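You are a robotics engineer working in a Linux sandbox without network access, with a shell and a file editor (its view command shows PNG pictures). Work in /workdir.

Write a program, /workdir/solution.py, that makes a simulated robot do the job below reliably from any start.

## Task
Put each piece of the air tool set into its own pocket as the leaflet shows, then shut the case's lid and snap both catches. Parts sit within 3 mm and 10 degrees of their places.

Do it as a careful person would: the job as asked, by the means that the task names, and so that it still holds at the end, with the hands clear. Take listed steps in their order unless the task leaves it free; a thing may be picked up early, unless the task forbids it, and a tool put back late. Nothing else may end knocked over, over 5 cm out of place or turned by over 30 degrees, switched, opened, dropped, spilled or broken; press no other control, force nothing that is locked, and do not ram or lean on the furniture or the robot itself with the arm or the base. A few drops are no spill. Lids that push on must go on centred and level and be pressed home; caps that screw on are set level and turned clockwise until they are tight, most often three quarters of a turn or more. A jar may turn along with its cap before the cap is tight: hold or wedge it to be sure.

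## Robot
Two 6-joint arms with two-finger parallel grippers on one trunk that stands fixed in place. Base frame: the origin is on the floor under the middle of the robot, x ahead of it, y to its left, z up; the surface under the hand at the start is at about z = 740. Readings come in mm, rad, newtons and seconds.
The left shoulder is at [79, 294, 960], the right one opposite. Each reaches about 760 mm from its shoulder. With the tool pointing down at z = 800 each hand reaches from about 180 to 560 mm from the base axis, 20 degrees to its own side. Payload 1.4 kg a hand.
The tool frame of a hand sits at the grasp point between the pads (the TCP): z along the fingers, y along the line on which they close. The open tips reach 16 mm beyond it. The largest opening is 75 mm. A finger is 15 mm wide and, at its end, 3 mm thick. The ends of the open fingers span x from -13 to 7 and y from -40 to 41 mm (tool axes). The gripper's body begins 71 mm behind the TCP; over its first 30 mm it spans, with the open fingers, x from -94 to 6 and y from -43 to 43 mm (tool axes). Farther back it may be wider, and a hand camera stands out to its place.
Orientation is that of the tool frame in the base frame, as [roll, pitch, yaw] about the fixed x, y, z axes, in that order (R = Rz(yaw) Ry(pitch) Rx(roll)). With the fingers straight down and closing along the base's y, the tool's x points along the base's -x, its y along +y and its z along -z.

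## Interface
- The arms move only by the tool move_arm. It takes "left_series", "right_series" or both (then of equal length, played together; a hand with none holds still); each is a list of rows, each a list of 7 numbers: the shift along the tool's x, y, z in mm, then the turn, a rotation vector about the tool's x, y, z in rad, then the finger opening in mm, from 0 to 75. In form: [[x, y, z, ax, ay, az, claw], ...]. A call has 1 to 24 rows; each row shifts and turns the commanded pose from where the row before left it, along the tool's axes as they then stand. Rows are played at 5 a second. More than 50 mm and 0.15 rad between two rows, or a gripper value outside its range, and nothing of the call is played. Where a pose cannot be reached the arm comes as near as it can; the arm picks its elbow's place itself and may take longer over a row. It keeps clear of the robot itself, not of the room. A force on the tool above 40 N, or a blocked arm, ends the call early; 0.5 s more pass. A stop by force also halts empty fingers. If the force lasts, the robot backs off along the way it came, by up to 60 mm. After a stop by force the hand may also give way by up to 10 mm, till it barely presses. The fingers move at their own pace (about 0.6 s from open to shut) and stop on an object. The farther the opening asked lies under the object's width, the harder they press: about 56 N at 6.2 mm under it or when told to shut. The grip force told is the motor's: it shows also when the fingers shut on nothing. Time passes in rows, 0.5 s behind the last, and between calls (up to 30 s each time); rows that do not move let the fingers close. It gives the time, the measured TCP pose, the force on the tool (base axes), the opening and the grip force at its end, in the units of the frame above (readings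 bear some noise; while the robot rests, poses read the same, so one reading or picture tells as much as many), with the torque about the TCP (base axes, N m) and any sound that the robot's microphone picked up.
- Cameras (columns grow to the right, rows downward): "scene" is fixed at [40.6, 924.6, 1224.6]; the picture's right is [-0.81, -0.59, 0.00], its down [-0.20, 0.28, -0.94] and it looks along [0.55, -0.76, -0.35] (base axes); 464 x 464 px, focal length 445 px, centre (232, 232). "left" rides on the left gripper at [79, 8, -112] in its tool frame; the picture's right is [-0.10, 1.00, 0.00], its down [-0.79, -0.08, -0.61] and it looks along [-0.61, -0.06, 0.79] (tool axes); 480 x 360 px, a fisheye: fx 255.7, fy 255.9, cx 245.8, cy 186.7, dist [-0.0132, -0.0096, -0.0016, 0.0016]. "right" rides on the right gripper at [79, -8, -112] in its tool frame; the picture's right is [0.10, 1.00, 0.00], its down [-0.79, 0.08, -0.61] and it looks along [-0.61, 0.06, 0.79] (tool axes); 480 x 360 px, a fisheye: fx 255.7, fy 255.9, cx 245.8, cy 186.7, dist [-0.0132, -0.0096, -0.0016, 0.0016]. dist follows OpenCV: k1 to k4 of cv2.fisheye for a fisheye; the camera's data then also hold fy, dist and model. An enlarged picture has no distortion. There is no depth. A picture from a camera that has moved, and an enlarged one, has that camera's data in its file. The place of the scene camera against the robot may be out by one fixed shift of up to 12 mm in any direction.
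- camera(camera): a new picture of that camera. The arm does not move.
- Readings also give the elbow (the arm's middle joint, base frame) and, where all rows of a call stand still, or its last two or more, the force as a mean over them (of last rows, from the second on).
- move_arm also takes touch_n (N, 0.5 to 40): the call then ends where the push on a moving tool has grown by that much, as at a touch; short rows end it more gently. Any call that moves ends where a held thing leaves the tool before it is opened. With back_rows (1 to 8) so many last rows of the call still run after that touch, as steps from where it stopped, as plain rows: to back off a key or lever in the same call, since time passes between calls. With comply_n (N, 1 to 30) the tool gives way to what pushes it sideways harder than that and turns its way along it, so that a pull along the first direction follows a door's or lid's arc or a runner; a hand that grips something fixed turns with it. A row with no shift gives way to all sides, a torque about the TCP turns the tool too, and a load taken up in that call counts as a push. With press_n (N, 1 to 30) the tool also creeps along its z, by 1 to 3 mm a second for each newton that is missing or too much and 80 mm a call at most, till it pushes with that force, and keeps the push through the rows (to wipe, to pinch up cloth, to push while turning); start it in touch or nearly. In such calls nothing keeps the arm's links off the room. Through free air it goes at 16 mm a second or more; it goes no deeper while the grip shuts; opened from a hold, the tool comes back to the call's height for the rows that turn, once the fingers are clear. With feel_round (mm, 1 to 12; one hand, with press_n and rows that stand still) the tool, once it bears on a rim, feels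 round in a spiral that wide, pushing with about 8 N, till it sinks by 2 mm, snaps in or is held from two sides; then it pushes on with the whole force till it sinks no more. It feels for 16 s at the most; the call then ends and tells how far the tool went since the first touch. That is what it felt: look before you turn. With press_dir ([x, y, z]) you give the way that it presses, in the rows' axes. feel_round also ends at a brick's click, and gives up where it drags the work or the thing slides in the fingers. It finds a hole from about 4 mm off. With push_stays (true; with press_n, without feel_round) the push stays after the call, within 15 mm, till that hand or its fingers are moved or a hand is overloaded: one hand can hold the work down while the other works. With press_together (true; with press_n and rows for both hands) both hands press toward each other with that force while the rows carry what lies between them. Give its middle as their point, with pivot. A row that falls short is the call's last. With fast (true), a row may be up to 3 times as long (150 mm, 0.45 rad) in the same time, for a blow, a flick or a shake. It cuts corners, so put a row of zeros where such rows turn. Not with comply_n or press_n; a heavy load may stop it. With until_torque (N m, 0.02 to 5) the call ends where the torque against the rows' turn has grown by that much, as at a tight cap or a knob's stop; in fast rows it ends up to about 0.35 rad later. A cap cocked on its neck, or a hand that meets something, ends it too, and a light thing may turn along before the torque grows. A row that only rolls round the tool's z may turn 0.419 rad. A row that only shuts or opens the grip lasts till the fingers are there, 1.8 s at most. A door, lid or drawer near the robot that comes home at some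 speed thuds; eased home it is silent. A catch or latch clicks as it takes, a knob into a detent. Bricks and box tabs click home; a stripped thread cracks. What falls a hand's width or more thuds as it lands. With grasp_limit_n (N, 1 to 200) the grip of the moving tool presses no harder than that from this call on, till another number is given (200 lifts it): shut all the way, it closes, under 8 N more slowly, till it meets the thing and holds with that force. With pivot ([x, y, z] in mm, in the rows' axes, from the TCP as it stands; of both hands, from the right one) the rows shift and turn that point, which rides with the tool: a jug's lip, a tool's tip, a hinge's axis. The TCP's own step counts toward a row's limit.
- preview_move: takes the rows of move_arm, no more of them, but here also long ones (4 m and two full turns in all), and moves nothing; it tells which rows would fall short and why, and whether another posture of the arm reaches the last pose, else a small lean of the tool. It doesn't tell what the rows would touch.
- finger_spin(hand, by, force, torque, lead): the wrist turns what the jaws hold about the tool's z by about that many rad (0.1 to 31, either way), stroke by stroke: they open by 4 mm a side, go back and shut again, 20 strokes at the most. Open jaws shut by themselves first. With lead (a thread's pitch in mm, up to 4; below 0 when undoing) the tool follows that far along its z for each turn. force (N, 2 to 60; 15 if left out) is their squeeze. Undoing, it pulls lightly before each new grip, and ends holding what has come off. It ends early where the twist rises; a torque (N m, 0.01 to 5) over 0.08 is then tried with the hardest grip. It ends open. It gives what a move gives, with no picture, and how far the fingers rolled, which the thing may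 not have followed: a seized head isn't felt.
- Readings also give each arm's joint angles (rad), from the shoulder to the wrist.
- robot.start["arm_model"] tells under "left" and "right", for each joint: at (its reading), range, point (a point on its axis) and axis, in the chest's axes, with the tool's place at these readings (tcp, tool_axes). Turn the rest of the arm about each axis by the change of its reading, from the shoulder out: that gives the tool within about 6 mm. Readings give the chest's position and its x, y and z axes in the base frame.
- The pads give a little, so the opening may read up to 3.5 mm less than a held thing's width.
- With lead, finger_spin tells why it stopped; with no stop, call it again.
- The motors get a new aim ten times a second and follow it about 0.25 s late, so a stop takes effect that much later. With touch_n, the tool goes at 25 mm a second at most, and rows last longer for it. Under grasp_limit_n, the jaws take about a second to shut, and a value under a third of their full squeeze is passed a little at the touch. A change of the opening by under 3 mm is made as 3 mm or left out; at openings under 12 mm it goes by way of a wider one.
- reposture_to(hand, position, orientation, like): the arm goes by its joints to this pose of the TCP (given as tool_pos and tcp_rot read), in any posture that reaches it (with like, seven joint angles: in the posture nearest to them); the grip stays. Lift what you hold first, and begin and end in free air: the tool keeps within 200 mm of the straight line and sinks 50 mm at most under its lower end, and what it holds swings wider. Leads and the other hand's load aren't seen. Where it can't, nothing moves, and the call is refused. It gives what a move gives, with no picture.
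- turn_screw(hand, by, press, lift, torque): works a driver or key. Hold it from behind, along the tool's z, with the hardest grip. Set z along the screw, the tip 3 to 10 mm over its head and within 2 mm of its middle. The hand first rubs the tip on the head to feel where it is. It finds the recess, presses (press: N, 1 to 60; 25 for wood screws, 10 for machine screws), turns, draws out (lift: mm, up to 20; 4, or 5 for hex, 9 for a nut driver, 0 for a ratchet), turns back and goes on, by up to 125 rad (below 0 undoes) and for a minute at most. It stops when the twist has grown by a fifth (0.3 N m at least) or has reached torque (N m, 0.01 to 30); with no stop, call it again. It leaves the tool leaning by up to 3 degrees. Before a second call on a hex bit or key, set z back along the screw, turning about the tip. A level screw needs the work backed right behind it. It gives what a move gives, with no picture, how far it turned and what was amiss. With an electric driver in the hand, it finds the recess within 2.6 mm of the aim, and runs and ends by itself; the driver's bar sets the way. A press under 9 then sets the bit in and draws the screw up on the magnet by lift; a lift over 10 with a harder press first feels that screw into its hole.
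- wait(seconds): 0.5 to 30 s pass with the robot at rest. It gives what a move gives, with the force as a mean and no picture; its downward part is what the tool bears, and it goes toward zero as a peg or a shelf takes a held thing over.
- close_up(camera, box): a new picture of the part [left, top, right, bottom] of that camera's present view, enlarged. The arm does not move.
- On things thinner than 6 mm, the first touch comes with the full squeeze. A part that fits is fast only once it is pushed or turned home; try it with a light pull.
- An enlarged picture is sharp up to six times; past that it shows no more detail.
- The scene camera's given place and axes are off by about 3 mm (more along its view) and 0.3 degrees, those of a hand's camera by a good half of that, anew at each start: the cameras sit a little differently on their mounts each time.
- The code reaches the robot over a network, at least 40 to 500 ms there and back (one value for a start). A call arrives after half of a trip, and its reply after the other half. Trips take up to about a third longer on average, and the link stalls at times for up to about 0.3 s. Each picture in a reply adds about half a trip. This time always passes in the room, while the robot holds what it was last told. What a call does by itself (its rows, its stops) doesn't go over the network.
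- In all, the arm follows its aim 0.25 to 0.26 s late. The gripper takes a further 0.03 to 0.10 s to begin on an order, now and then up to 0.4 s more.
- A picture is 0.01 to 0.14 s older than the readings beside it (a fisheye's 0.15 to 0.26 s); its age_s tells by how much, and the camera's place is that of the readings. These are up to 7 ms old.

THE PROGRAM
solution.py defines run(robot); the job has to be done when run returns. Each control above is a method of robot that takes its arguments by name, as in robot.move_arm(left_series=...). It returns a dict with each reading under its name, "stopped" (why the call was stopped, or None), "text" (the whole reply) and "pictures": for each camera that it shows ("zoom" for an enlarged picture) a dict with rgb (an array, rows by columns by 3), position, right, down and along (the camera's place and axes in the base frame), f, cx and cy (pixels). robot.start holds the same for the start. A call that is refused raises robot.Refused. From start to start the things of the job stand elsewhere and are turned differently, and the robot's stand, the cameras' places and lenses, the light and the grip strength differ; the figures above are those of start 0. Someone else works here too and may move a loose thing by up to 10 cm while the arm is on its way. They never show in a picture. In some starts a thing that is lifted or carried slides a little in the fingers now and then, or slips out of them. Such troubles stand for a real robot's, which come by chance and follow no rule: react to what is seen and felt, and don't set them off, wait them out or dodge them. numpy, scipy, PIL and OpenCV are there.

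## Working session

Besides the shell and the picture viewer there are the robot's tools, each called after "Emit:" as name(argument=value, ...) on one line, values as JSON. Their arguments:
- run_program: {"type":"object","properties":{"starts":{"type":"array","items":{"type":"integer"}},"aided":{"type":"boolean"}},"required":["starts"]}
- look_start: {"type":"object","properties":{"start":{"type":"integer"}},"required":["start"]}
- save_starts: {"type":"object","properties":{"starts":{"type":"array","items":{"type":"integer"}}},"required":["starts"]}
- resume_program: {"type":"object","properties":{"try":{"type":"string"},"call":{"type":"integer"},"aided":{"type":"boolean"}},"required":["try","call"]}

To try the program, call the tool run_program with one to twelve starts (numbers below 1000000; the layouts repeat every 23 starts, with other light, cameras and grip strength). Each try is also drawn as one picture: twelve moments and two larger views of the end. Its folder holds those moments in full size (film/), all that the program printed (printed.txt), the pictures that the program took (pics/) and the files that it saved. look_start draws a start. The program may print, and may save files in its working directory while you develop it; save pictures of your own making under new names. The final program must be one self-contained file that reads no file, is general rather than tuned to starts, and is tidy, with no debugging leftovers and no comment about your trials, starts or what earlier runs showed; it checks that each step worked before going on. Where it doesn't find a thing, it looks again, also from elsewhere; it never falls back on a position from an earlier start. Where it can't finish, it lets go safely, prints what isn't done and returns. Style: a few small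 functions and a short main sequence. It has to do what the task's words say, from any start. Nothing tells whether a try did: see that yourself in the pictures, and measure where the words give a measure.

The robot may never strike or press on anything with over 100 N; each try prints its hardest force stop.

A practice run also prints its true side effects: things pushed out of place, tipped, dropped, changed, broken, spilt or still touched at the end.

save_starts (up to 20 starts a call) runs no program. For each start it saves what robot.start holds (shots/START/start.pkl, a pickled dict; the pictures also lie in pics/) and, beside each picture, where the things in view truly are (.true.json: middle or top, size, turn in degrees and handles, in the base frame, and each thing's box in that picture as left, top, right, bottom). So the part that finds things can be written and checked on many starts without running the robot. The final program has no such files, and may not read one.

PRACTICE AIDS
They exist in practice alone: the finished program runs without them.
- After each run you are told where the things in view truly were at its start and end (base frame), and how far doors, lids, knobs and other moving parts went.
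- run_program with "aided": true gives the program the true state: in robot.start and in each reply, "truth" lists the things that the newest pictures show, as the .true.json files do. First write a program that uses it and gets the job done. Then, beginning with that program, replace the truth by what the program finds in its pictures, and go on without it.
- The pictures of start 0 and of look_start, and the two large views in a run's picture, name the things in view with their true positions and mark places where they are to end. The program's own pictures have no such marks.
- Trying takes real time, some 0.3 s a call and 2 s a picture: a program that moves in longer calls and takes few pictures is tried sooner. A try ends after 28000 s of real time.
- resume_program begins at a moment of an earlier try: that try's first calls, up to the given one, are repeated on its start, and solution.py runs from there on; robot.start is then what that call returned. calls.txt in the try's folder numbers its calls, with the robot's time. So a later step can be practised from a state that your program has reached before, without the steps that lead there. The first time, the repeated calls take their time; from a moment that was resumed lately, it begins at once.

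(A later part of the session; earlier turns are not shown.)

```bash
cd /workdir && cat src/e_plan.py src/f_find.py
```

```text
# ---------------------------------------------------------------- the workplace, and ways through it

@dataclass
class Site:
    """What is known of the workplace."""
    arms: list
    case: np.ndarray = None
    lid: float = LID_OPEN
    holder: Arm = None      # the arm that holds the lid
    loose: list = field(default_factory=list)
    packed: list = field(default_factory=list)

    def other(self, arm):
        return self.arms[arm is self.arms[0]]

    def free_arms(self):
        return [arm for arm in self.arms if arm is not self.holder]

    def counts(self):
        """How many of each kind are still to lie about."""
        taken = [part.kind for part in self.packed + [arm.load for arm in self.arms] if part]
        return {kind: len(kind.seats) - taken.count(kind) for kind in KINDS}

    def tab_pose(self, angle):
        """The tool pose that pinches the ends of the lid's tab, so that it can pivot between the pads."""
        shut = np.interp(self.case[0, 3], (410, 490), (-20, -50))       # steeper where the robot's body is near
        pitch = np.interp(angle, (0, 15, 70, LID_OPEN), (shut, shut - 8, -70, -78))
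        return hand(apply(self.case @ lid_frame(angle), TAB), heading(self.case), pitch) @ pose((1, 0, -11))

    def boxes(self, arm, skip=()):
        """What the arm has to keep off, as (inverse pose, middle, half size); the table comes first.

        skip may hold parts, 'lid', 'catches' and 'idle arm'.
        """
        near = arm.inverse(hand((320, 100 * arm.sign, 790), 0, -35))
        body = arm.forward(near) @ inv(arm.forward(arm.motors_for(near)))    # the robot guards it by its readings
        boxes = [(pose(), (-999, -999, 0), (1999, 999, TABLE)),
                 (body, (-200, -400, 0), (166, 400, 850)), (body, (-200, -400, 0), (30, 400, 1100)),
                 (body, (-200, 225, 0), (125, 375, 1020)), (body, (-200, -375, 0), (125, -225, 1020)),
                 (self.case, (-87, -142, -FOAM_HEIGHT), (96, 142, 0))]
        other = self.other(arm)
        if 'idle arm' not in skip or other is self.holder:
            elbow, wrist, tool = other.frames(other.inverse(self.tab_pose(self.lid)) if other is self.holder else other.q)
            boxes += [(elbow, (-60, -50, -50), (290, 50, 105)), (wrist, (-50, -45, -115), (100, 45, 45)),
                      (tool, (-100, -55, -200), (105, 55, -60)), (tool, (-60, -50, -60), (8, 50, 16))]
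        if 'lid' not in skip:
            lid = self.case @ lid_frame(self.lid)
            boxes += [(lid, (-177, -142, 0), (0, 142, 36)), (lid, (-199, -26, 11), (-177, 26, 19))]
        if 'catches' not in skip:
            boxes += [(self.case @ catch, *box) for catch in CATCHES
                      for box in (((-33, -16, 0), (0, 16, 24)), ((-6, -21, -9), (6, 21, 6)))]
        for part in self.loose + self.packed:
            if part not in skip:
                boxes += [(part.pose, *box) for box in part.kind.boxes]
        frames, lows, highs = map(np.array, zip(*boxes))
        return inv(frames), (lows + highs) / 2, (highs - lows) / 2


def gap_to(boxes, points, radii=0):
    """The least distance from balls to boxes; below zero where they overlap."""
    frames, middles, halves = boxes
    centre = (points.min(0) + points.max(0)) / 2
    rough = np.max(abs(frames[:, :3, :3] @ centre + frames[:, :3, 3] - middles) - halves, 1)
    least, reach = 99.0, np.max(norm(points - centre, axis=1) + radii)
    for i in np.argsort(rough):
        if rough[i] - reach < least:
            out = abs(apply(frames[i], points) - middles[i]) - halves[i]
            least = min(least, np.min(norm(np.maximum(out, 0), axis=1) + np.minimum(out.max(1), 0) - radii))
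    return least


def clearance(arm, q, boxes, gap, load=None):
    """Room round the arm and its load (points in the tool frame), with more asked for the bulky links."""
    elbow, wrist, tool = arm.frames(q)
    forearm = apply(elbow, [(x, 0, 60) for x in range(40, 250, 40)])
    room = min(gap_to(boxes, apply(tool, np.vstack(both_fingers(FINGER_SKIN, gap)))), gap_to(boxes, forearm, 48),
               gap_to(boxes, apply(tool, PALM_SKIN), 3), gap_to(boxes, apply(wrist, WRIST_SKIN), 6))
    return room if load is None else min(room, gap_to(boxes, apply(tool, load)))


def stride(a, b):
    return norm((a - b) * LEVER)


def sidestep(arm, q, toward, chance):
    """Random joint angles near a posture, mostly above it and nearer to the shoulder and to another posture."""
    T, size = arm.forward(q), chance.uniform(15, 110)
    shift = size * (0.8 * Z + 0.3 * unit(arm.base - T[:3, 3]) + chance.normal(0, 0.45, 3))
    q = arm.inverse(pose(shift) @ T @ pose(turn=chance.normal(0, size / 1500, 3)))
    return np.clip(q + (toward - q) * chance.uniform() ** 4 / 2, JOINT_RANGE[:, 0] + 0.1, JOINT_RANGE[:, 1] - 0.1)


def route(site, arm, goal, margin):
    """A free way to joint angles, or None. The room kept grows from what each end has up to the margin."""
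    boxes, chance = site.boxes(arm), np.random.default_rng(0)
    load = apply(arm.grip, arm.load.kind.skin) if arm.load else None
    room = lambda q: clearance(arm, q, boxes, max(arm.gap, arm.opening), load)
    ends = [(q, room(q) - 1) for q in (arm.q, goal)]
    safe = lambda q: room(q) >= min(margin, *(spare + margin / 250 * stride(q, end) for end, spare in ends))
    free = lambda a, b: all(map(safe, chance.permutation(np.linspace(a, b, int(stride(a, b) / margin) + 3))))
    trees, way = ([[arm.q]], [[goal]]), [arm.q, goal]
    for count in range(0 if free(*way) else 500):
        tree, other = trees[count % 2], trees[1 - count % 2]
        branch = tree[int(len(tree) * chance.uniform() ** 0.7)]
        q = sidestep(arm, branch[-1], other[0][0], chance)
        if free(branch[-1], q):
            tree.append(branch + [q])
            nearest = sorted(other, key=lambda twig: stride(twig[-1], q) + chance.uniform(0, 200))[0]
            if free(q, nearest[-1]):
                way = (tree[-1] + nearest[::-1])[::-1 if count % 2 else 1]
                break
        way = None
    for skip in (3, 2, 1, 1) if way else ():
        for i in range(len(way) - skip - 2, -1, -1):
            if i + skip + 1 < len(way) and free(way[i], way[i + skip + 1]):
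                del way[i + 1:i + skip + 1]
    return way and way[1:]


def check(stopped):
    if stopped:
        raise Trouble(f'an arm was stopped: {stopped}')


def park_pose(arm):
    return hand((190, 500 * arm.sign, 1000), 50 * arm.sign)


def travel(site, arm, T, park_other=True):
    """Take the tool to a pose through free air, with the other arm out of the way."""
    other = site.other(arm)
    if park_other and other is not site.holder and distance(other.tool, park_pose(other)) > 60:
        travel(site, other, park_pose(other), park_other=False)
    for margin, pace in ((25, 35), (10, 15)):
        path = route(site, arm, arm.inverse(T), margin)
        if path:
            check(arm.follow(path, pace, still=1))
            arm.command = arm.command + 0.25 * (arm.q - path[-1])       # the command is never read, only inferred
            return
    raise Trouble(f'no free way for the {arm.side} arm')


def viewpoint(arm, point, yaw, pitch, range_):
    """A tool pose from which the camera sees a point at that range, clear of the fingers."""
    T = hand((0, 0, 0), yaw, pitch)
    return pose(point - apply(T, arm.mount[:3, 3] + range_ * unit(np.array([-0.3, 0, 1])))) @ T


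def can_stand(site, arm, T, margin=30):
    q = arm.inverse(T)
    return arm.room(q) > 0.06 and clearance(arm, q, site.boxes(arm, ['idle arm']), 75) > margin


def azimuth(arm, point):
    return np.degrees(np.arctan2(point[1] - arm.base[1], point[0] - arm.base[0]))


# ---------------------------------------------------------------- finding the case and calibrating on it

def search_case(site):
    """Look for the case from where the hands are, then from other places."""
    for spot in (None, (450, 0), (450, 200), (450, -200)):
        for arm in site.arms:
            if spot:
                arm.follow([arm.inverse(hand((300, spot[1] / 2 + 220 * arm.sign, 1040), -25 * arm.sign, -15))])
            view = arm.look()
            rough = spot_case(view, pose((480, 0, TABLE + FOAM_HEIGHT)), (220, 280), range(-24, 25, 4),
                              (0.88, 0.94, 1, 1.06, 1.12))
            case, met = fit_case(view, rough, (12, 8, 5, 3, 2, 1.5, 1))
            if met > 0.7:
                return levelled(case)
    raise Trouble('the case was not found')


def levelled(case):
    return pose((*case[:2, 3], TABLE + FOAM_HEIGHT)) @ turned(Z, heading(case))


def solve_errors(site, sightings):
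    """Fit both arms' errors and the case's place to sightings: (arm, its bent angles, its camera in the case)."""
    spread = np.tile(np.r_[np.radians([2] * 6), 1.2, 1.2, 3, np.radians([0.25] * 3)], 2)
    first = site.case

    def misses(x):
        site.arms[0].errors, site.arms[1].errors = (x[:24] * spread).reshape(2, 12)
        site.case = first @ pose((x[24], x[25], 0), Z * x[26] / 100)
        steps = [twist(inv(arm.forward(bent + arm.errors[:6])) @ site.case @ camera @ inv(arm.mount))
                 for arm, bent, camera in sightings]
        return np.r_[np.ravel(np.array(steps) * (2, 2, 2, 450, 450, 450)), x[:24], x[24:] / 30]

    start = np.r_[np.ravel([arm.errors for arm in site.arms]) / spread, 0, 0, 0]
    misses(least_squares(misses, start, loss='soft_l1', f_scale=2, max_nfev=15).x)


def calibrate(site):
    """Learn where the hands and cameras truly are, from views of the case in many postures."""
    sightings = []
    for arm in site.arms:
        seen = len(sightings)
        for turn, pitch, range_, aside in ((0, -10, 360, 0), (50, -15, 300, 40), (75, 5, 260, -40), (15, -40, 330, -70),
                                           (0, 10, 230, 80), (-45, 0, 250, -50), (-70, -15, 300, 60),
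                                           (-20, -35, 250, 0), (25, -15, 210, -60), (0, -25, 440, 0)):
            middle = apply(site.case, (-20, aside * arm.sign, 0))
            stands = (viewpoint(arm, middle, azimuth(arm, middle) + turn * arm.sign * share, pitch - lean, range_)
                      for share in (1, 0.7, 0.4) for lean in (0, 15, 30))
            T = next((T for T in stands if can_stand(site, arm, T, 45)), None)
            if T is None:
                continue
            travel(site, arm, T)
            view = arm.look(site.case[:3, 3], 165)
            rough = spot_case(view, site.case, (50, 50), (-6, -3, 0, 3, 6), (0.94, 1, 1.06))
            case, met = fit_case(view, rough, (8, 5, 3, 2, 1, 0.7))
            if met > 0.7:
                sightings.append((arm, arm.bent, inv(case) @ view.camera))
                solve_errors(site, sightings)
        if len(sightings) - seen < 4:
            raise Trouble(f'the {arm.side} hand could not be calibrated')
    return sightings


# ---------------------------------------------------------------- finding the parts

def look_at_table(site, arm, point, radius):
    view = arm.look(np.asarray(point, float), radius)
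    view.screens.append((TRAY, site.case))
    return view


def note_parts(site, parts):
    """Enter newly seen parts in place of the older entries that they supersede."""
    older = [old for old in site.loose if not any(overlap(old, new) for new in parts)]
    for kind, count in site.counts().items():
        seen = [part for part in parts if part.kind is kind]
        others = sorted((part for part in older if part.kind is kind),
                        key=lambda old: -min([norm(old.middle - new.middle) for new in seen], default=0))
        older = [part for part in older if part not in others[max(count - len(seen), 0):]]
    site.loose = older + parts


def survey(site, aside=0, fallen=False):
    """Look over the whole table with both hand cameras; aside shifts the places looked from."""
    kinds, found = [kind for kind, count in site.counts().items() if count], []
    for arm in site.arms:
        for x, pitch, range_ in ((300, 0, 390), (505, -15, 400), (710, -30, 430)):
            target = np.array([x, (330 + aside) * arm.sign, TABLE])
            stands = (viewpoint(arm, target, 0, pitch - lean, range_) for lean in (0, 8, 16))
            travel(site, arm, next(T for T in stands if can_stand(site, arm, T)))
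            for y in (110, 330, 550):
                centre = np.array([x, y * arm.sign, TABLE + 10])
                found += candidates(look_at_table(site, arm, centre, 160), centre, 165, kinds, fallen)
    site.loose = identify(found, site.counts())


def look_again(site, arm, part):
    """A close look at a loose part and its neighbours. Gives the part as it now lies, or None."""
    kinds = [kind for kind, count in site.counts().items() if count]
    for radius in (part.kind.radius + 45, 170):
        view = look_at_table(site, arm, part.middle, radius)
        note_parts(site, identify(candidates(view, part.middle, radius, kinds, radius > 150), site.counts()))
        fresh = [p for p in site.loose if p.kind is part.kind and p is not part and norm(p.middle - part.middle) < radius]
        if part not in site.loose and fresh:
            return min(fresh, key=lambda p: norm(p.middle - part.middle))
    site.loose = [p for p in site.loose if p is not part]
    return None
```

```bash
cd /workdir && cat src/g_grasp.py src/h_handle.py src/i_lid.py src/j_main.py
```

```text
# ---------------------------------------------------------------- planning a grasp

PINCH = np.array([-2.5, 0, 11])     # the spot between the fingertips that a part is held by, in the tool frame
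PITCH_COSTS = {0: 0, -15: 0.3, -28: 1, 15: 1.2, -37: 2, -44: 3, 25: 3, -50: 4, -55: 6, -60: 8, -65: 11}
EASY = 9                            # the highest cost of a transfer that is fine enough for a pocket


@dataclass(eq=False)
class Grasp:
    arm: Arm
    hold: np.ndarray    # the tool's pose in the part's frame
    width: float
    opening: float
    lift: float         # how far above it the fingertips are well clear of the part


def strain(arm, T):
    """How awkward it is for an arm to go down to a pose; infinite where it cannot."""
    q = arm.inverse(T)
    room = arm.room(q)
    if room > 0.03:
        room = min(room, arm.room(arm.inverse(raised(T, 40))))
    if room <= 0.03:
        return np.inf
    return 0.15 / room + 4 * max(0.9 - q[2], 0) + 0.3 * (abs(q[5]) + abs(q[4] - np.pi / 2))


def grasps(arms, part):
    """The (cost, grasp) within reach for a part where it lies, the easiest first."""
    heights, options = apply(part.pose, part.kind.shape.points)[:, 2], []
    for (frame, width, opening, cost), (pitch, extra) in itertools.product(part.kind.grips, PITCH_COSTS.items()):
        jaws = part.pose @ frame
        for flip in (90, -90) if abs(jaws[2, 0]) < 0.5 else ():
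            T = hand(jaws[:3, 3], heading(jaws) + flip, pitch) @ pose(-PINCH)
            tips = max(jaws[2, 3], heights.min() + 3)
            T = raised(T, tips - apply(T, FINGER[0])[:, 2].min())
            options += [(cost + extra + 6 * abs(jaws[2, 0]) + strain(arm, T),
                         Grasp(arm, inv(part.pose) @ T, width, opening, heights.max() - tips + 22)) for arm in arms]
    return sorted((option for option in options if option[0] < np.inf), key=lambda option: option[0])


def can_lower(site, part, grasp, place, margin):
    """Whether the hand is clear of everything on its way down to the part at a place."""
    arm, T, boxes = grasp.arm, place @ grasp.hold, site.boxes(grasp.arm, [part, 'idle arm'])
    return all(clearance(arm, arm.inverse(raised(T, up)), boxes, grasp.opening) > need
               for up, need in ((0, margin), (12, margin + 2), (grasp.lift, margin + 6)))


def can_take(site, part, grasp):
    fingers = apply(grasp.hold, np.vstack(both_fingers(FINGER_SKIN, grasp.opening)))
    return part.kind.shape.apart(fingers) > 2 and can_lower(site, part, grasp, part.pose, 2)


def best_place(site, part, grasp, places, limit=np.inf, suits=lambda place: True):
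    """The easiest (cost, place) under the limit at which a grasp can put a part down, or None."""
    options = [(extra + 1.5 * strain(grasp.arm, place @ grasp.hold), place) for extra, place in places]
    options = sorted((option for option in options if option[0] < limit), key=lambda option: option[0])
    return next((o for o in options if can_lower(site, part, grasp, o[1], 0.5) and suits(o[1])), None)


def best_transfer(site, part, arms, choose, limit=np.inf):
    """The easiest grasp for which choose(grasp, limit) finds a place, or None."""
    best = None
    for cost, grasp in grasps(arms, part):
        option = cost + 0.5 < limit and can_take(site, part, grasp) and choose(grasp, limit - cost)
        if option:
            best, limit = grasp, cost + option[0] - 0.5
    return best


def pocket_places(site, part, grasp):
    """The poses of a part as deep in a free pocket of its kind as the fingers can take it."""
    kind = part.kind
    seat = next(s for s in kind.seats if not any(p.kind is kind and distance(p.seat, s) < 9 for p in site.packed))
    tips = apply(grasp.hold, np.vstack(both_fingers(FINGER[0], grasp.opening)))[:, 2].min()
    seat = raised(site.case @ seat, max(kind.depth + 0.8 - tips, 0))
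    return [(0, seat @ turned(Z, yaw)) for yaw in np.arange(0, 360, kind.period or 20) if tips > 3]


def pocket_chooser(site, part):
    """For best_transfer: puts the part into its pocket."""
    return lambda grasp, limit: best_place(site, part, grasp, pocket_places(site, part, grasp), limit)


def table_places(site, part, arm):
    """The poses of a part on free spots of the table near an arm."""
    boxes = tuple(column[1:] for column in site.boxes(arm, [part, 'idle arm']))
    spots = [np.array([x, y * arm.sign, TABLE]) for x in range(290, 550, 50) for y in range(30, 520, 60)]
    rooms = [gap_to(boxes, spot[None] + Z * 10, part.kind.radius) for spot in spots]
    costs = [norm(spot - part.middle) / 200 + 60 / room if room > 20 else np.inf for spot, room in zip(spots, rooms)]
    return [(costs[i], pose(spots[i]) @ turned(Z, yaw) @ pose(part.kind.shape.middle * (-1, -1, 0)))
            for i in np.argsort(costs)[:6] if costs[i] < np.inf for yaw in range(0, 360, 30)]


def table_chooser(site, part, fussy=True):
    """For best_transfer: puts the part on the table; if fussy, only where it is easily packed from."""
    places = {arm: table_places(site, part, arm) for arm in site.arms}
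    later = replace(site, lid=LID_OPEN, holder=None, loose=[other for other in site.loose if other is not part])
    known = {}

    def suits(place):
        moved = Part(part.kind, place)
        key = (*moved.middle.round(), round(heading(place)) % (part.kind.period or 1))
        if key not in known:
            known[key] = not fussy or best_transfer(later, moved, site.arms, pocket_chooser(later, moved), EASY - 2)
        return known[key]

    return lambda grasp, limit: best_place(site, part, grasp, places[grasp.arm], limit, suits)

# ---------------------------------------------------------------- picking up and putting down

def see_load(arm, border=12, noise=1.0):
    """Measure how the part lies in the jaws; a shift in the picture of less than noise is ignored. Gives the view."""
    part, tool = arm.load, arm.tool
    view = arm.look(apply(tool @ arm.grip, part.kind.shape.middle), part.kind.radius + border)
    bare = View(view.picture, view.camera, view.screens[:1])
    slack, across = (0.7, 3, 3, 2, 0.3, 4 if part.kind.period else 0.1), heading(inv(arm.grip) @ turned(Z, 90))
    turns = [(0, 0, 0)] + [axis * angle for axis in (Y, Z) for angle in (-0.2, 0.2, -0.4, 0.4)]
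    best = (None, 0)
    for shift, turn in itertools.product((0 * X, -5 * X, 5 * X, 5 * Z), turns):
        guess = tool @ pose(PINCH + shift, turn) @ pose(-PINCH) @ arm.grip
        found = fit(bare, part.kind.shape, guess, slack, (3, 2, 1.2, 0.8, 0.5), across)
        best = max(best, found, key=lambda entry: entry[1])
        if best[1] > 0.75:
            break
    if best[1] > 0.5:
        old, new = (apply(T, part.kind.skin) - view.eye for T in (tool @ arm.grip, best[0]))
        if np.mean(norm(np.cross(unit(old), new), axis=1)) > noise:
            arm.grip = inv(tool) @ best[0]
    part.pose = tool @ arm.grip
    view.screens[1] = (part.kind.shape, part.pose)
    return view


def pick(site, part, grasp):
    """From above a part, take it and lift it clear."""
    arm = grasp.arm
    arm.opening = grasp.opening
    arm.line(raised(part.pose @ grasp.hold, grasp.lift - 10), 10, still=1)
    view = look_at_table(site, arm, part.middle, part.kind.radius + 15)
    seen, met = fit(view, part.kind.shape, part.pose, (5, 5, 4, 0.3, 0.3, 5 if part.kind.period else 0.1), (3, 2, 1.2, 0.8, 0.5))
    T = (seen if met > 0.55 else part.pose) @ grasp.hold
    if arm.lower(T, 4, touch_n=18):
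        arm.line(raised(T, grasp.lift))
        raise Trouble(f'the fingers met something on their way to the {part.kind.name}')
    arm.jaws(0, grasp_limit_n=40)
    if not -4 < arm.gap - grasp.width < 8:
        arm.jaws(grasp.opening)
        arm.line(raised(T, grasp.lift))
        raise Trouble(f'the jaws missed the {part.kind.name}')
    site.loose.remove(part)
    arm.load, arm.grip = part, pose((inv(arm.tool) @ T)[:3, 3] * (1, 0, 1)) @ inv(grasp.hold)
    arm.line(raised(T, 15), 6, still=1)
    see_load(arm, noise=0)
    return replace(grasp, hold=inv(arm.grip), width=arm.gap)


def fetch(site, part, grasp, plan):
    """Look at a part from close by and pick it up. plan(part) chooses the grasp anew after each look."""
    for _ in range(3):
        arm = grasp.arm
        arm.opening = min(grasp.opening + 15, 75)
        travel(site, arm, raised(part.pose @ grasp.hold, grasp.lift))
        part = look_again(site, arm, part)
        grasp = part and plan(part)
        if not grasp:
            raise Trouble('a part does not lie as it was thought to')
        if grasp.arm is arm and stride(arm.q, arm.inverse(raised(part.pose @ grasp.hold, grasp.lift))) < 40:
            return pick(site, part, grasp)
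    raise Trouble(f'the {part.kind.name} keeps moving')


def release(grasp):
    """Open the jaws and draw the hand up. Gives the part."""
    arm = grasp.arm
    arm.jaws(min(grasp.width + 9, grasp.opening))
    part, arm.load = arm.load, None
    arm.line(raised(arm.tool, grasp.lift + 5), 8, still=1)
    return part


def set_down(site, grasp, place):
    """Stand the load on the table."""
    arm = grasp.arm
    travel(site, arm, raised(place @ grasp.hold, 20))
    see_load(arm)
    arm.line(raised(place @ inv(arm.grip), -1), 3, still=1)
    arm.load.pose = place
    site.loose.append(release(grasp))


def sight_case(site, view):
    """The case's pose as the arm that took the picture has to aim at it."""
    view.screens += [(part.kind.shape, part.pose) for part in site.packed]
    case, met = fit_case(view, site.case, (5, 3, 2, 1, 0.7, 0.5))
    if met < 0.6:
        raise Trouble('the case is not where it was')
    return case


def insert(site, grasp, place):
    """Set the load into its pocket. Each miss tells how far the joints' friction and the eye for depth mislead."""
    arm, kind, place, bias = grasp.arm, grasp.arm.load.kind, inv(site.case) @ place, np.zeros(6)
    travel(site, arm, raised(site.case @ place @ grasp.hold, 18 - place[2, 3]))
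    for attempt in range(14):
        aim = sight_case(site, see_load(arm, 50)) @ place @ pose(bias[:3], bias[3:]) @ inv(arm.grip)
        arm.line(raised(aim, 10 - place[2, 3]), 4)
        arm.line(raised(aim, -4), 2, still=1)
        view = arm.look(apply(site.case @ place, kind.shape.middle), kind.radius + 50)
        case = sight_case(site, view)
        foot = arm.tool @ arm.grip
        height = (inv(case) @ foot)[2, 3]
        if height < 0.55 * place[2, 3]:
            break
        ray = view.eye - foot[:3, 3]
        arm.grip = inv(arm.tool) @ pose(ray * -0.7 * height / ray[2]) @ foot
        bias -= 0.4 * twist(inv(case @ place) @ arm.tool @ arm.grip) * (1, 1, 0, 0, 0, 1)
        arm.line(raised(arm.tool, 18), 6, still=1)
    else:
        raise Trouble(f'the {kind.name} does not go into its pocket')
    part = release(grasp)
    part.seat = raised(place, -kind.depth - place[2, 3])
    part.pose = site.case @ part.seat
    site.packed.append(part)

# ---------------------------------------------------------------- the lid and its catches

TAB, TAB_WIDTH = np.array([-189, 0, 15]), 50      # the lid's tab, in the lid's frame


def tab_pose(site, angle):
    """The tool pose that pinches the tab's ends, so that it can pivot between the pads."""
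    point = apply(site.case @ lid_frame(angle), TAB)
    return hand(point, heading(site.case), np.interp(angle, (0, 70), (-50, -70))) @ pose((1, 0, -11))


def take_lid(site, arm):
    T = tab_pose(site, site.lid)
    arm.opening = 75
    travel(site, arm, T @ pose(Z * -35))
    arm.line(T, 6)
    arm.jaws(0, grasp_limit_n=10)
    if abs(arm.gap - TAB_WIDTH) > 4:
        raise Trouble('the jaws missed the tab of the lid')
    site.holder = arm


def swing_lid(site, angle):
    arm = site.holder
    check(arm.follow([arm.inverse(tab_pose(site, a)) for a in np.linspace(site.lid, angle, 15)[1:]], 12, still=1))
    site.lid = angle


def leave_lid(site):
    arm, site.holder = site.holder, None
    arm.jaws(75)
    arm.line(arm.tool @ pose(Z * -35), 8)

# ---------------------------------------------------------------- the job

def pocket_plan(site, limit=EASY):
    return lambda part: best_transfer(site, part, site.free_arms(), pocket_chooser(site, part), limit)


def table_plan(site, fussy):
    return lambda part: best_transfer(site, part, site.free_arms(), table_chooser(site, part, fussy))


def put_away(site, grasp, for_pocket):
    """Put the load into its pocket if that is wanted and can be done, else on the table."""
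    part = grasp.arm.load
    option = for_pocket and pocket_chooser(site, part)(grasp, np.inf)
    if option:
        return insert(site, grasp, option[1])
    option = table_chooser(site, part)(grasp, np.inf) or table_chooser(site, part, False)(grasp, np.inf)
    set_down(site, grasp, option[1])


def advance(site, kind):
    """Bring a part of the kind into its pocket, or one step nearer to it."""
    parts = [part for part in site.loose if part.kind is kind]
    for plan, for_pocket in ((pocket_plan(site), True), (table_plan(site, True), False), (table_plan(site, False), False)):
        for part in parts:
            grasp = plan(part)
            if grasp:
                return put_away(site, fetch(site, part, grasp, pocket_plan(site, EASY + 3) if for_pocket else plan), for_pocket)
    raise Trouble(f'no way to get at the {kind.name}')
```

```bash
cd /workdir && cat build.py py solution.py dev/hook.py dev/t_a.py dev/t_lid.py dev/t_catch.py dev/fake.py dev/offline.py dev/rep.py dev/ed.py tmp/m.py; cat tmp/c9.py
```

```text
"""build.py final | build.py dev NAME (runs dev/NAME.py:run with logging)"""
import sys,glob
src=''.join(open(f).read() for f in sorted(glob.glob('/workdir/src/*.py'))).rstrip()+'\n'
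open('/workdir/dev/main.py','w').write(src)
if len(sys.argv)>1 and sys.argv[1]=='final': open('/workdir/solution.py','w').write(src)
elif len(sys.argv)>2:
    open('/workdir/solution.py','w').write(f"import sys\nsys.path.insert(0,'/workdir/dev')\nfrom {sys.argv[2]} import run\n")
print(src.count('\n'),'lines')
#!/bin/sh
PYTHONPATH=$PYTHONPATH:/workdir/dev exec python3 "$@"
import sys
sys.path.insert(0,'/workdir/dev')
from t_catch import run
"""dev-only logging round main"""
import sys,pickle,time,traceback; sys.path.insert(0,'/workdir/dev')
import numpy as np, main
from numpy.linalg import inv,norm
np.set_printoptions(precision=1,suppress=True,linewidth=200)
LOG=[]; F=None; STATE={}
def say(*a,show=False):
    global F
    if F is None: F=open('notes.txt','w')
    s=' '.join(f'{v:.2f}' if isinstance(v,(float,np.floating)) else str(v) for v in a)
    F.write(f"[{STATE.get('n',0)}] {s}\n"); F.flush()
    if show: print(s)
class Spy:
    def __init__(s,robot): s._r=robot; s.start=robot.start; s.Refused=robot.Refused; STATE.update(n=0,pic=0,last=robot.start); LOG.append(dict(kind='start',start=robot.start))
    def __getattr__(s,name):
        f=getattr(s._r,name)
        def g(**kw):
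            r=f(**kw); STATE['n']+=1
            if r.get('pictures'): STATE['pic']+=1
            if name in('move_arm','reposture_to','wait'):
                STATE['last']=r
                LOG.append(dict(kind='move',n=STATE['n'],kw=kw,r={k:v for k,v in r.items() if k!='pictures'}))
                extra=[l for l in r['text'].split('\n') if not l.startswith(('time','left_','right_','chest','left joints','right joints'))]
                if extra or r['stopped']: say('   reply:',r['stopped'],extra)
            if r.get('truth'): STATE['truth']=r['truth']
            return r
        return g
_look=main.Arm.look
def look(self,*a,**k):
    v=_look(self,*a,**k); v.pic=STATE['pic']
    LOG.append(dict(kind='look',n=STATE['n'],pic=v.pic,side=self.side,camera=v.camera,tool=self.tool,gap=self.gap,motors=self.motors,command=self.command,play=self.play,errors=self.errors,
        picture={k:x for k,x in v.picture.items() if k!='rgb'},truth=STATE.get('truth'),tag=STATE.get('tag') or sys._getframe(1).f_code.co_name,load=(self.load.kind.name,self.grip) if self.load else None))
    return v
main.Arm.look=look
def scene(robot,box=None):
    r=robot.camera(camera='scene') if box is None else robot.close_up(camera='scene',box=box)
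    return r['pictures']['scene' if box is None else 'zoom']
def scene_at(robot,point,radius):
    if 'scene' not in STATE: STATE['scene']=robot.start.get('pictures',{}).get('scene') or scene(robot)
    p=STATE['scene']; v=main.View(p,main.camera_pose(p)); c=v.project(np.array(point,float)); h=max(20,p['f']*radius/np.linalg.norm(point-v.eye))
    c=np.clip(c,h,464-h); return scene(robot,[int(x) for x in np.r_[c-h,c+h]])
def wrap(fn):
    def run(robot):
        t=time.time()
        try: fn(Spy(robot))
        except Exception: s=traceback.format_exc(); say(s); print(s[-900:])
        finally:
            pickle.dump(LOG,open('log.pkl','wb')); say('real',time.time()-t,'cpu',time.process_time(),'calls',STATE['n'],'pics',STATE['pic'],show=True)
    return run

import copy,os,glob
def checkpoint(site,name):
    robots=[a.robot for a in site.arms]
    for a in site.arms: a.robot=None
    pickle.dump((site,STATE['n']),open(f'ck_{name}.pkl','wb'))
    for a,r in zip(site.arms,robots): a.robot=r
    say('checkpoint',name,STATE['n'])
def restore(robot,run,name):
    site,n=pickle.load(open(glob.glob(f'/workdir/runs/{run}*/ck_{name}.pkl')[0],'rb')); STATE['n']=n
    for a in site.arms: a.robot=robot
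    for p in site.loose+site.packed+[a.load for a in site.arms if a.load]: p.kind=next(k for k in main.KINDS if k.name==p.kind.name)
    return site

def trace(name,fmt,before=None):
    if not hasattr(main,name): return
    f=getattr(main,name)
    def g(*a,**k):
        if before: before(*a,**k)
        r=f(*a,**k)
        if fmt: fmt(r,*a,**k)
        return r
    setattr(main,name,g)
deg=np.degrees
def tw(T): t=main.twist(T); return np.r_[t[:3],deg(t[3:])]
def truth(name,near=None):
    ts=[t for t in STATE.get('truth') or [] if name in t['name']]
    return min(ts,key=lambda t:0 if near is None else norm(np.array(t['centre'])-near)) if ts else None
def true_in_case(part):
    c=truth('air tool case') or STATE.get('truecase'); STATE['truecase']=c; t=truth(part.kind.name,part.middle)
    if not(c and t): return ''
    return f"TRUE {np.array(t['centre'])-c['centre']-[0,0,12]} yaw {t['yaw']+90:.0f} tilt {t['tilt']} case {c['centre'][:2]} {c['yaw']}"
_fit=main.fit
def fit(view,shape,guess,*a,**k):
    T,m=_fit(view,shape,guess,*a,**k); name=next((x.name for x in main.KINDS if x.shape is shape),'case' if shape is None else 'other')
    LOG.append(dict(kind='fit',n=STATE['n'],pic=STATE['pic'],name=name,T=T,guess=guess,met=m,caller=sys._getframe(1).f_code.co_name)); STATE['met']=float(m); STATE['fits']=STATE.get('fits',[])+[m]; return T,m
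main.fit=fit
def _b(arm,*a,**k):
    STATE['fits']=[]
    if k.get('noise')==0: STATE['nom']=arm.grip
trace('see_load',lambda r,arm,*a,**k: say('  load pic',STATE['pic'],'met',float(max(STATE['fits'])),'n',len(STATE['fits']),'gap',arm.gap,'grip',tw(arm.grip@STATE.get('hold',np.eye(4)))),_b)
def _sp(r,site,view):
    arm=next((a for a in site.arms if a.load),None)
    if not arm or 'place' not in STATE: return
    place=STATE['place']; P=inv(r)@arm.tool@arm.grip; m=tw(inv(place)@P)
    say('    case met',STATE['met'],'miss',m,'z',P[2,3],'znom',(inv(r)@arm.tool@STATE['nom'])[2,3],'mid',main.apply(P,arm.load.kind.shape.middle),true_in_case(arm.load)[:48])
trace('sight_case',_sp)
def _ins(site,grasp,place): STATE['place']=inv(site.case)@place; T=place@grasp.hold; say(' INSERT yaw',round(main.heading(T@main.turned(main.Z,180))),'pitch',round(main.tilt(T))-180,'q',grasp.arm.inverse(T).round(2).tolist(),'z',STATE['place'][2,3])
trace('insert',None,_ins)
trace('set_down',None,lambda site,grasp,place: say(' SET DOWN',place[:2,3],main.heading(place)))
def _pick(site,part,grasp):
    STATE['hold']=grasp.hold; T=part.pose@grasp.hold
    say('PICK',part.kind.name,grasp.arm.side,part.middle,'z0',part.pose[2,3]-740,'yaw',round(main.heading(T@main.turned(main.Z,180))),'pitch',round(main.tilt(T))-180,'w',grasp.width,'t',STATE['last'].get('time'))
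trace('pick',None,_pick)
trace('look_again',lambda r,site,arm,part: say('  again pic',STATE['pic'],part.kind.name,r and (r.middle-part.middle,round(main.heading(r.pose)-main.heading(part.pose)))))
from hook import *
from main import *
@wrap
def run(robot):
    site=restore(robot,'015','cal')
    for kind in KINDS:
        for _ in range(8):
            if not site.counts()[kind]: break
            try:
                n=len(site.packed); main.advance(site,kind)
                if len(site.packed)>n:
                    part=site.packed[-1]; arm=min(site.arms,key=lambda a:norm(a.tool[:3,3]-part.middle))
                    arm.jaws(75); v=arm.look(part.middle,kind.radius+45)
                    v.screens+=[(p.kind.shape,p.pose) for p in site.packed[:-1]]; w=View(v.picture,v.camera,v.screens+[(kind.shape,part.pose)]); C,m2=fit_case(w,site.case)
                    v.screens.append((TRAY,C)); T,m=main.fit(v,kind.shape,C@part.seat,(3,3,5,5,5,5))
                    say('  SEAT pic',STATE['pic'],float(m),float(m2),tw(inv(C@part.seat)@T),'mid',apply(part.seat,kind.shape.middle),true_in_case(part)); checkpoint(site,str(n+1))
            except Trouble as e:
                say('TROUBLE',e,show=True)
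                if any(a.load for a in site.arms): return
    checkpoint(site,'end')
from hook import *
from main import *
@wrap
def run(robot):
    site=restore(robot,'018','end'); arm=site.arms[0]; c=site.case[:3,3]+[0,0,50]
    take_lid(site,arm); say('gap',arm.gap); arm.look()
    for a in (15,108,-1):
        swing_lid(site,a); say(a,arm.gap,arm.force,tw(inv(tab_pose(site,a))@arm.tool),STATE['last'].get('sound'),show=True); arm.look(); scene_at(robot,c,170)
    leave_lid(site); site.lid=0; arm.look()
    for yaw,pitch,y in ((0,-30,85),(-60,-20,85),(0,-10,0)):
        p=apply(site.case,(-100,y,0)); travel(site,arm,viewpoint(arm,p,yaw,pitch,200 if y else 300)); arm.look(p,45 if y else 170)
    checkpoint(site,'shut')
from hook import *
from main import *
@wrap
def run(robot):
    site=restore(robot,'019','shut'); arm=site.arms[0]
    at=lambda x,y,z: site.case@pose((x,y,z))@turned(Y,-40)@hand((0,0,0),-90)@pose((1,0,-16))
    arm.jaws(0); T=at(-142,85,-8); say(arm.inverse(T),arm.room(arm.inverse(T)),clearance(arm,arm.inverse(T),site.boxes(arm),0),show=True)
    travel(site,arm,raised(T,40)); arm.lower(T,5); scene_at(robot,apply(site.case,(-100,85,0)),60)
    X0=[(-142,-8),(-128,-8),(-118,-4),(-112,2),(-106,7),(-100,10)]+[(x,10) for x in range(-94,-40,6)]
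    for i,(x,z) in enumerate(X0[1:]):
        arm.run([arm.command+arm.inverse(at(x,85,z))-arm.inverse(at(X0[i][0],85,X0[i][1]))],still=2)
        p=apply(inv(site.case)@arm.tool,(-1,0,16)); r=STATE['last']
        say(x,p,arm.force,[l for l in r['text'].split('\n') if 'sound' in l],show=True)
        if i%2: scene_at(robot,apply(site.case,(-100,85,0)),60); say([(t['name'][:12],t['pivot'],t['now']) for t in STATE['truth'] if 'left case' in t['name']],show=True)
        if p[0]>-90: break
    arm.line(at(-135,85,20)); scene_at(robot,apply(site.case,(-100,85,0)),60)
    say(r.keys(),[t for t in STATE['truth'] if 'catch' in t['name']][0])
"""offline: run the planning logic with a perfect robot"""
from offline import *
OUT=[]
def run_(self,commands,still=0,**o):
    if commands: self.motors=self.command=commands[-1]; self.play=np.zeros(6)
    self.gap=max(self.opening,getattr(self,'w',0)) if self.opening==0 else self.opening
Arm.run=run_
main.see_load=lambda arm,b=0,noise=0: setattr(arm.load,'pose',arm.tool@arm.grip)
main.look_again=lambda site,arm,part: part
def sp(site,arm): main.see_load(arm); return site.case
class V:
    eye=np.zeros(3)
main.look_at_table=lambda *a: V(); main.fit=lambda v,s,T,*a,**k:(T,1); Arm.look=lambda *a,**k:V(); main.sight_case=lambda site,v: site.case
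def follow(self,path,pace=35,**o):
    assert self.room(path[-1])>-0.02,(self.side,path[-1])
    self.run([self.motors_for(path[-1])])
    for _ in range(3): self.motors=self.motors+path[-1]-self.q
Arm.follow=follow
_pick=main.pick
def pick(site,part,g): g.arm.w=g.width; OUT.append(f'{part.kind.name[:3]}:{g.arm.side[0]}{round(tilt(part.pose@g.hold))-180}'); return _pick(site,part,g)
main.pick=pick
_sd=main.set_down
def sd(site,g,place): OUT[-1]+=f'>({place[0,3]:.0f},{place[1,3]:.0f})'; return _sd(site,g,place)
main.set_down=sd
_route=main.route; RT=[]
def route(site,arm,goal,margin):
    t=time.time(); r=_route(site,arm,goal,margin); t=time.time()-t
    if r: RT.append((t,sum(stride(a,b) for a,b in zip([arm.q]+r,r)),stride(arm.q,goal)))
    else: OUT.append(f'[no{margin} {t:.0f}s]')
    return r
main.route=route
if __name__=='__main__':
  for s in map(int,sys.argv[1:]):
    site=make(s); OUT.clear(); t=time.time()
    for kind in KINDS:
        for _ in range(8):
            if not site.counts()[kind]: break
            try: main.advance(site,kind)
            except Trouble as e: OUT.append(f'!!{e}'); break
        if any(a.load for a in site.arms): break
    print(s,round(time.time()-t),'route',np.sum(RT,0).round(),*OUT,flush=True); RT.clear()
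import sys,pickle,time; sys.path[:0]=['/workdir/dev','/workdir/tmp']
import os; os.chdir('/workdir')
from main import *; import main
from lay import things
np.set_printoptions(precision=1,suppress=True,linewidth=200)
class R: pass
def kind_of(name): return next(k for k in KINDS if k.name in name)
def make(s):
    r=R(); r.start=pickle.load(open(f'/workdir/shots/{s}/start.pkl','rb'))
    site=Site([Arm(r,x) for x in('left','right')]); th=things(s)
    c=[t for t in th if t['name']=='air tool case'][0]['centre'] if s!=13 else (552,0)
    site.case=pose((c[0]-1,c[1],764))
    for t in th:
        if 'yaw' in t and 'case' not in t['name']:
            k=kind_of(t['name']); T=turned(Z,t['yaw']+(90 if k.period!=60 else 30))
            T[:3,3]=np.r_[t['centre'][:2],740]-apply(T,k.shape.middle)*(1,1,0); site.loose.append(Part(k,T))
    for a in site.arms: a.motors=a.inverse(park_pose(a))
    return site
"""replay helpers: L=Log('018'); v=L.view(pic)"""
import sys,glob,pickle,os; sys.path[:0]=['/workdir/dev','/workdir/tmp']
from main import *; import main
from show import montage
np.set_printoptions(precision=1,suppress=True,linewidth=200)
def kind_of(name): return next(k for k in KINDS if name in k.name or k.name in name)
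def tw(T): t=twist(T); return np.r_[t[:3],np.degrees(t[3:])]
class Log:
    def __init__(s,run):
        s.dir=glob.glob(f'/workdir/runs/{run}*')[0]; s.log=pickle.load(open(s.dir+'/log.pkl','rb'))
        s.files=sorted((f for f in glob.glob(s.dir+'/pics/*.png') if not os.path.basename(f).startswith('000')),key=lambda f:int(os.path.basename(f).split('_')[0]))
        n=int(open(s.dir+'/notes.txt').read().split()[-1]); s.files=s.files[len(s.files)-n:]
        s.looks={e['pic']:e for e in s.log if e['kind']=='look'}
    def view(s,pic,load=False):
        e=s.looks[pic]; p=dict(e['picture']); p['rgb']=np.ascontiguousarray(cv2.imread(s.files[pic-1])[...,::-1])
        solids=PALM[:1]+[f for solid in FINGER for f in both_fingers(solid,e['gap'])]
        sc=[(Shape(*((BLACK,x) for x in solids)),e['tool'])]
        if load and e['load']: sc.append((kind_of(e['load'][0]).shape,e['tool']@e['load'][1]))
        return View(p,e['camera'],sc)
    def fits(s,pic): return [e for e in s.log if e['kind']=='fit' and e['pic']==pic]
def draw(v,items,scale=2):
    im=cv2.resize(v.picture['rgb'],None,fx=scale,fy=scale,interpolation=cv2.INTER_CUBIC)
    for shape,T,*c in items:
        pts=FOAM_EDGES[0] if shape is None else shape if isinstance(shape,np.ndarray) else shape.edges(apply(inv(T),v.eye))[0]
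        for u in (v.project(apply(T,pts))+.5)*scale: 
            if abs(u).max()<5000: cv2.circle(im,tuple(int(x) for x in u),1,c[0] if c else (0,255,0),-1)
    return im
def sub(f,*pairs):
    f='/workdir/'+f; s=open(f).read()
    for a,b in zip(pairs[::2],pairs[1::2]):
        assert s.count(a)==1,(f,a,s.count(a)); s=s.replace(a,b)
    open(f,'w').write(s)
def between(f,a,b,new):
    f='/workdir/'+f; s=open(f).read(); i=s.index(a); j=s.index(b,i+1) if b else len(s)
    open(f,'w').write(s[:i]+new+s[j:])
"""m.py run ncols scale first [last] : montage of the run's pictures (negative = from the end)"""
import sys,glob,cv2,os; sys.path.insert(0,'/workdir/tmp')
from show import montage
run=glob.glob(f'/workdir/runs/{sys.argv[1]}*')[0]
fs=sorted(f for f in glob.glob(run+'/pics/*.png') if not os.path.basename(f).startswith('000'))
a=int(sys.argv[4]); fs=fs[a:int(sys.argv[5])] if len(sys.argv)>5 else fs[a:]
montage([cv2.imread(f)[...,::-1] for f in fs],int(sys.argv[2]),float(sys.argv[3]),labels=[os.path.basename(f)[:-4] for f in fs])
from rep import *
import re
L=Log('018'); site,n=pickle.load(open(L.dir+'/ck_end.pkl','rb'))
pics=[int(m) for m in re.findall(r'SEAT pic (\d+)',open(L.dir+'/notes.txt').read())]
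P=[]
for p in site.packed:
    k=kind_of(p.kind.name); P.append((k,pose((0,0,-k.depth-p.seat[2,3]))@p.seat))
ims=[]
for i,pic in enumerate(pics):
    v=L.view(pic); base=list(v.screens); v.screens=base+[(k.shape,site.case@s) for k,s in P[:i+1]]
    C,m=fit_case(v,site.case,(5,3,2,1,.7,.5)); k,s=P[i]
    v.screens=base+[(kk.shape,C@ss) for kk,ss in P[:i]]+[(TRAY,C)]
    out=[]
    for dz in (0,-5):
        T,met=fit(v,k.shape,raised(C@s,dz),(1,1,.005,.01,.01,1 if k.period else .01),(2,1.2,.8,.5)); d=tw(inv(C@s)@T); out+=[d[0],d[1],d[5],met*10]
        if not dz: ims.append(draw(v,[(k.shape,T)],1))
    print(k.name[:8],np.array(out[:4]),np.array(out[4:]))
montage(ims,5,.65)
```

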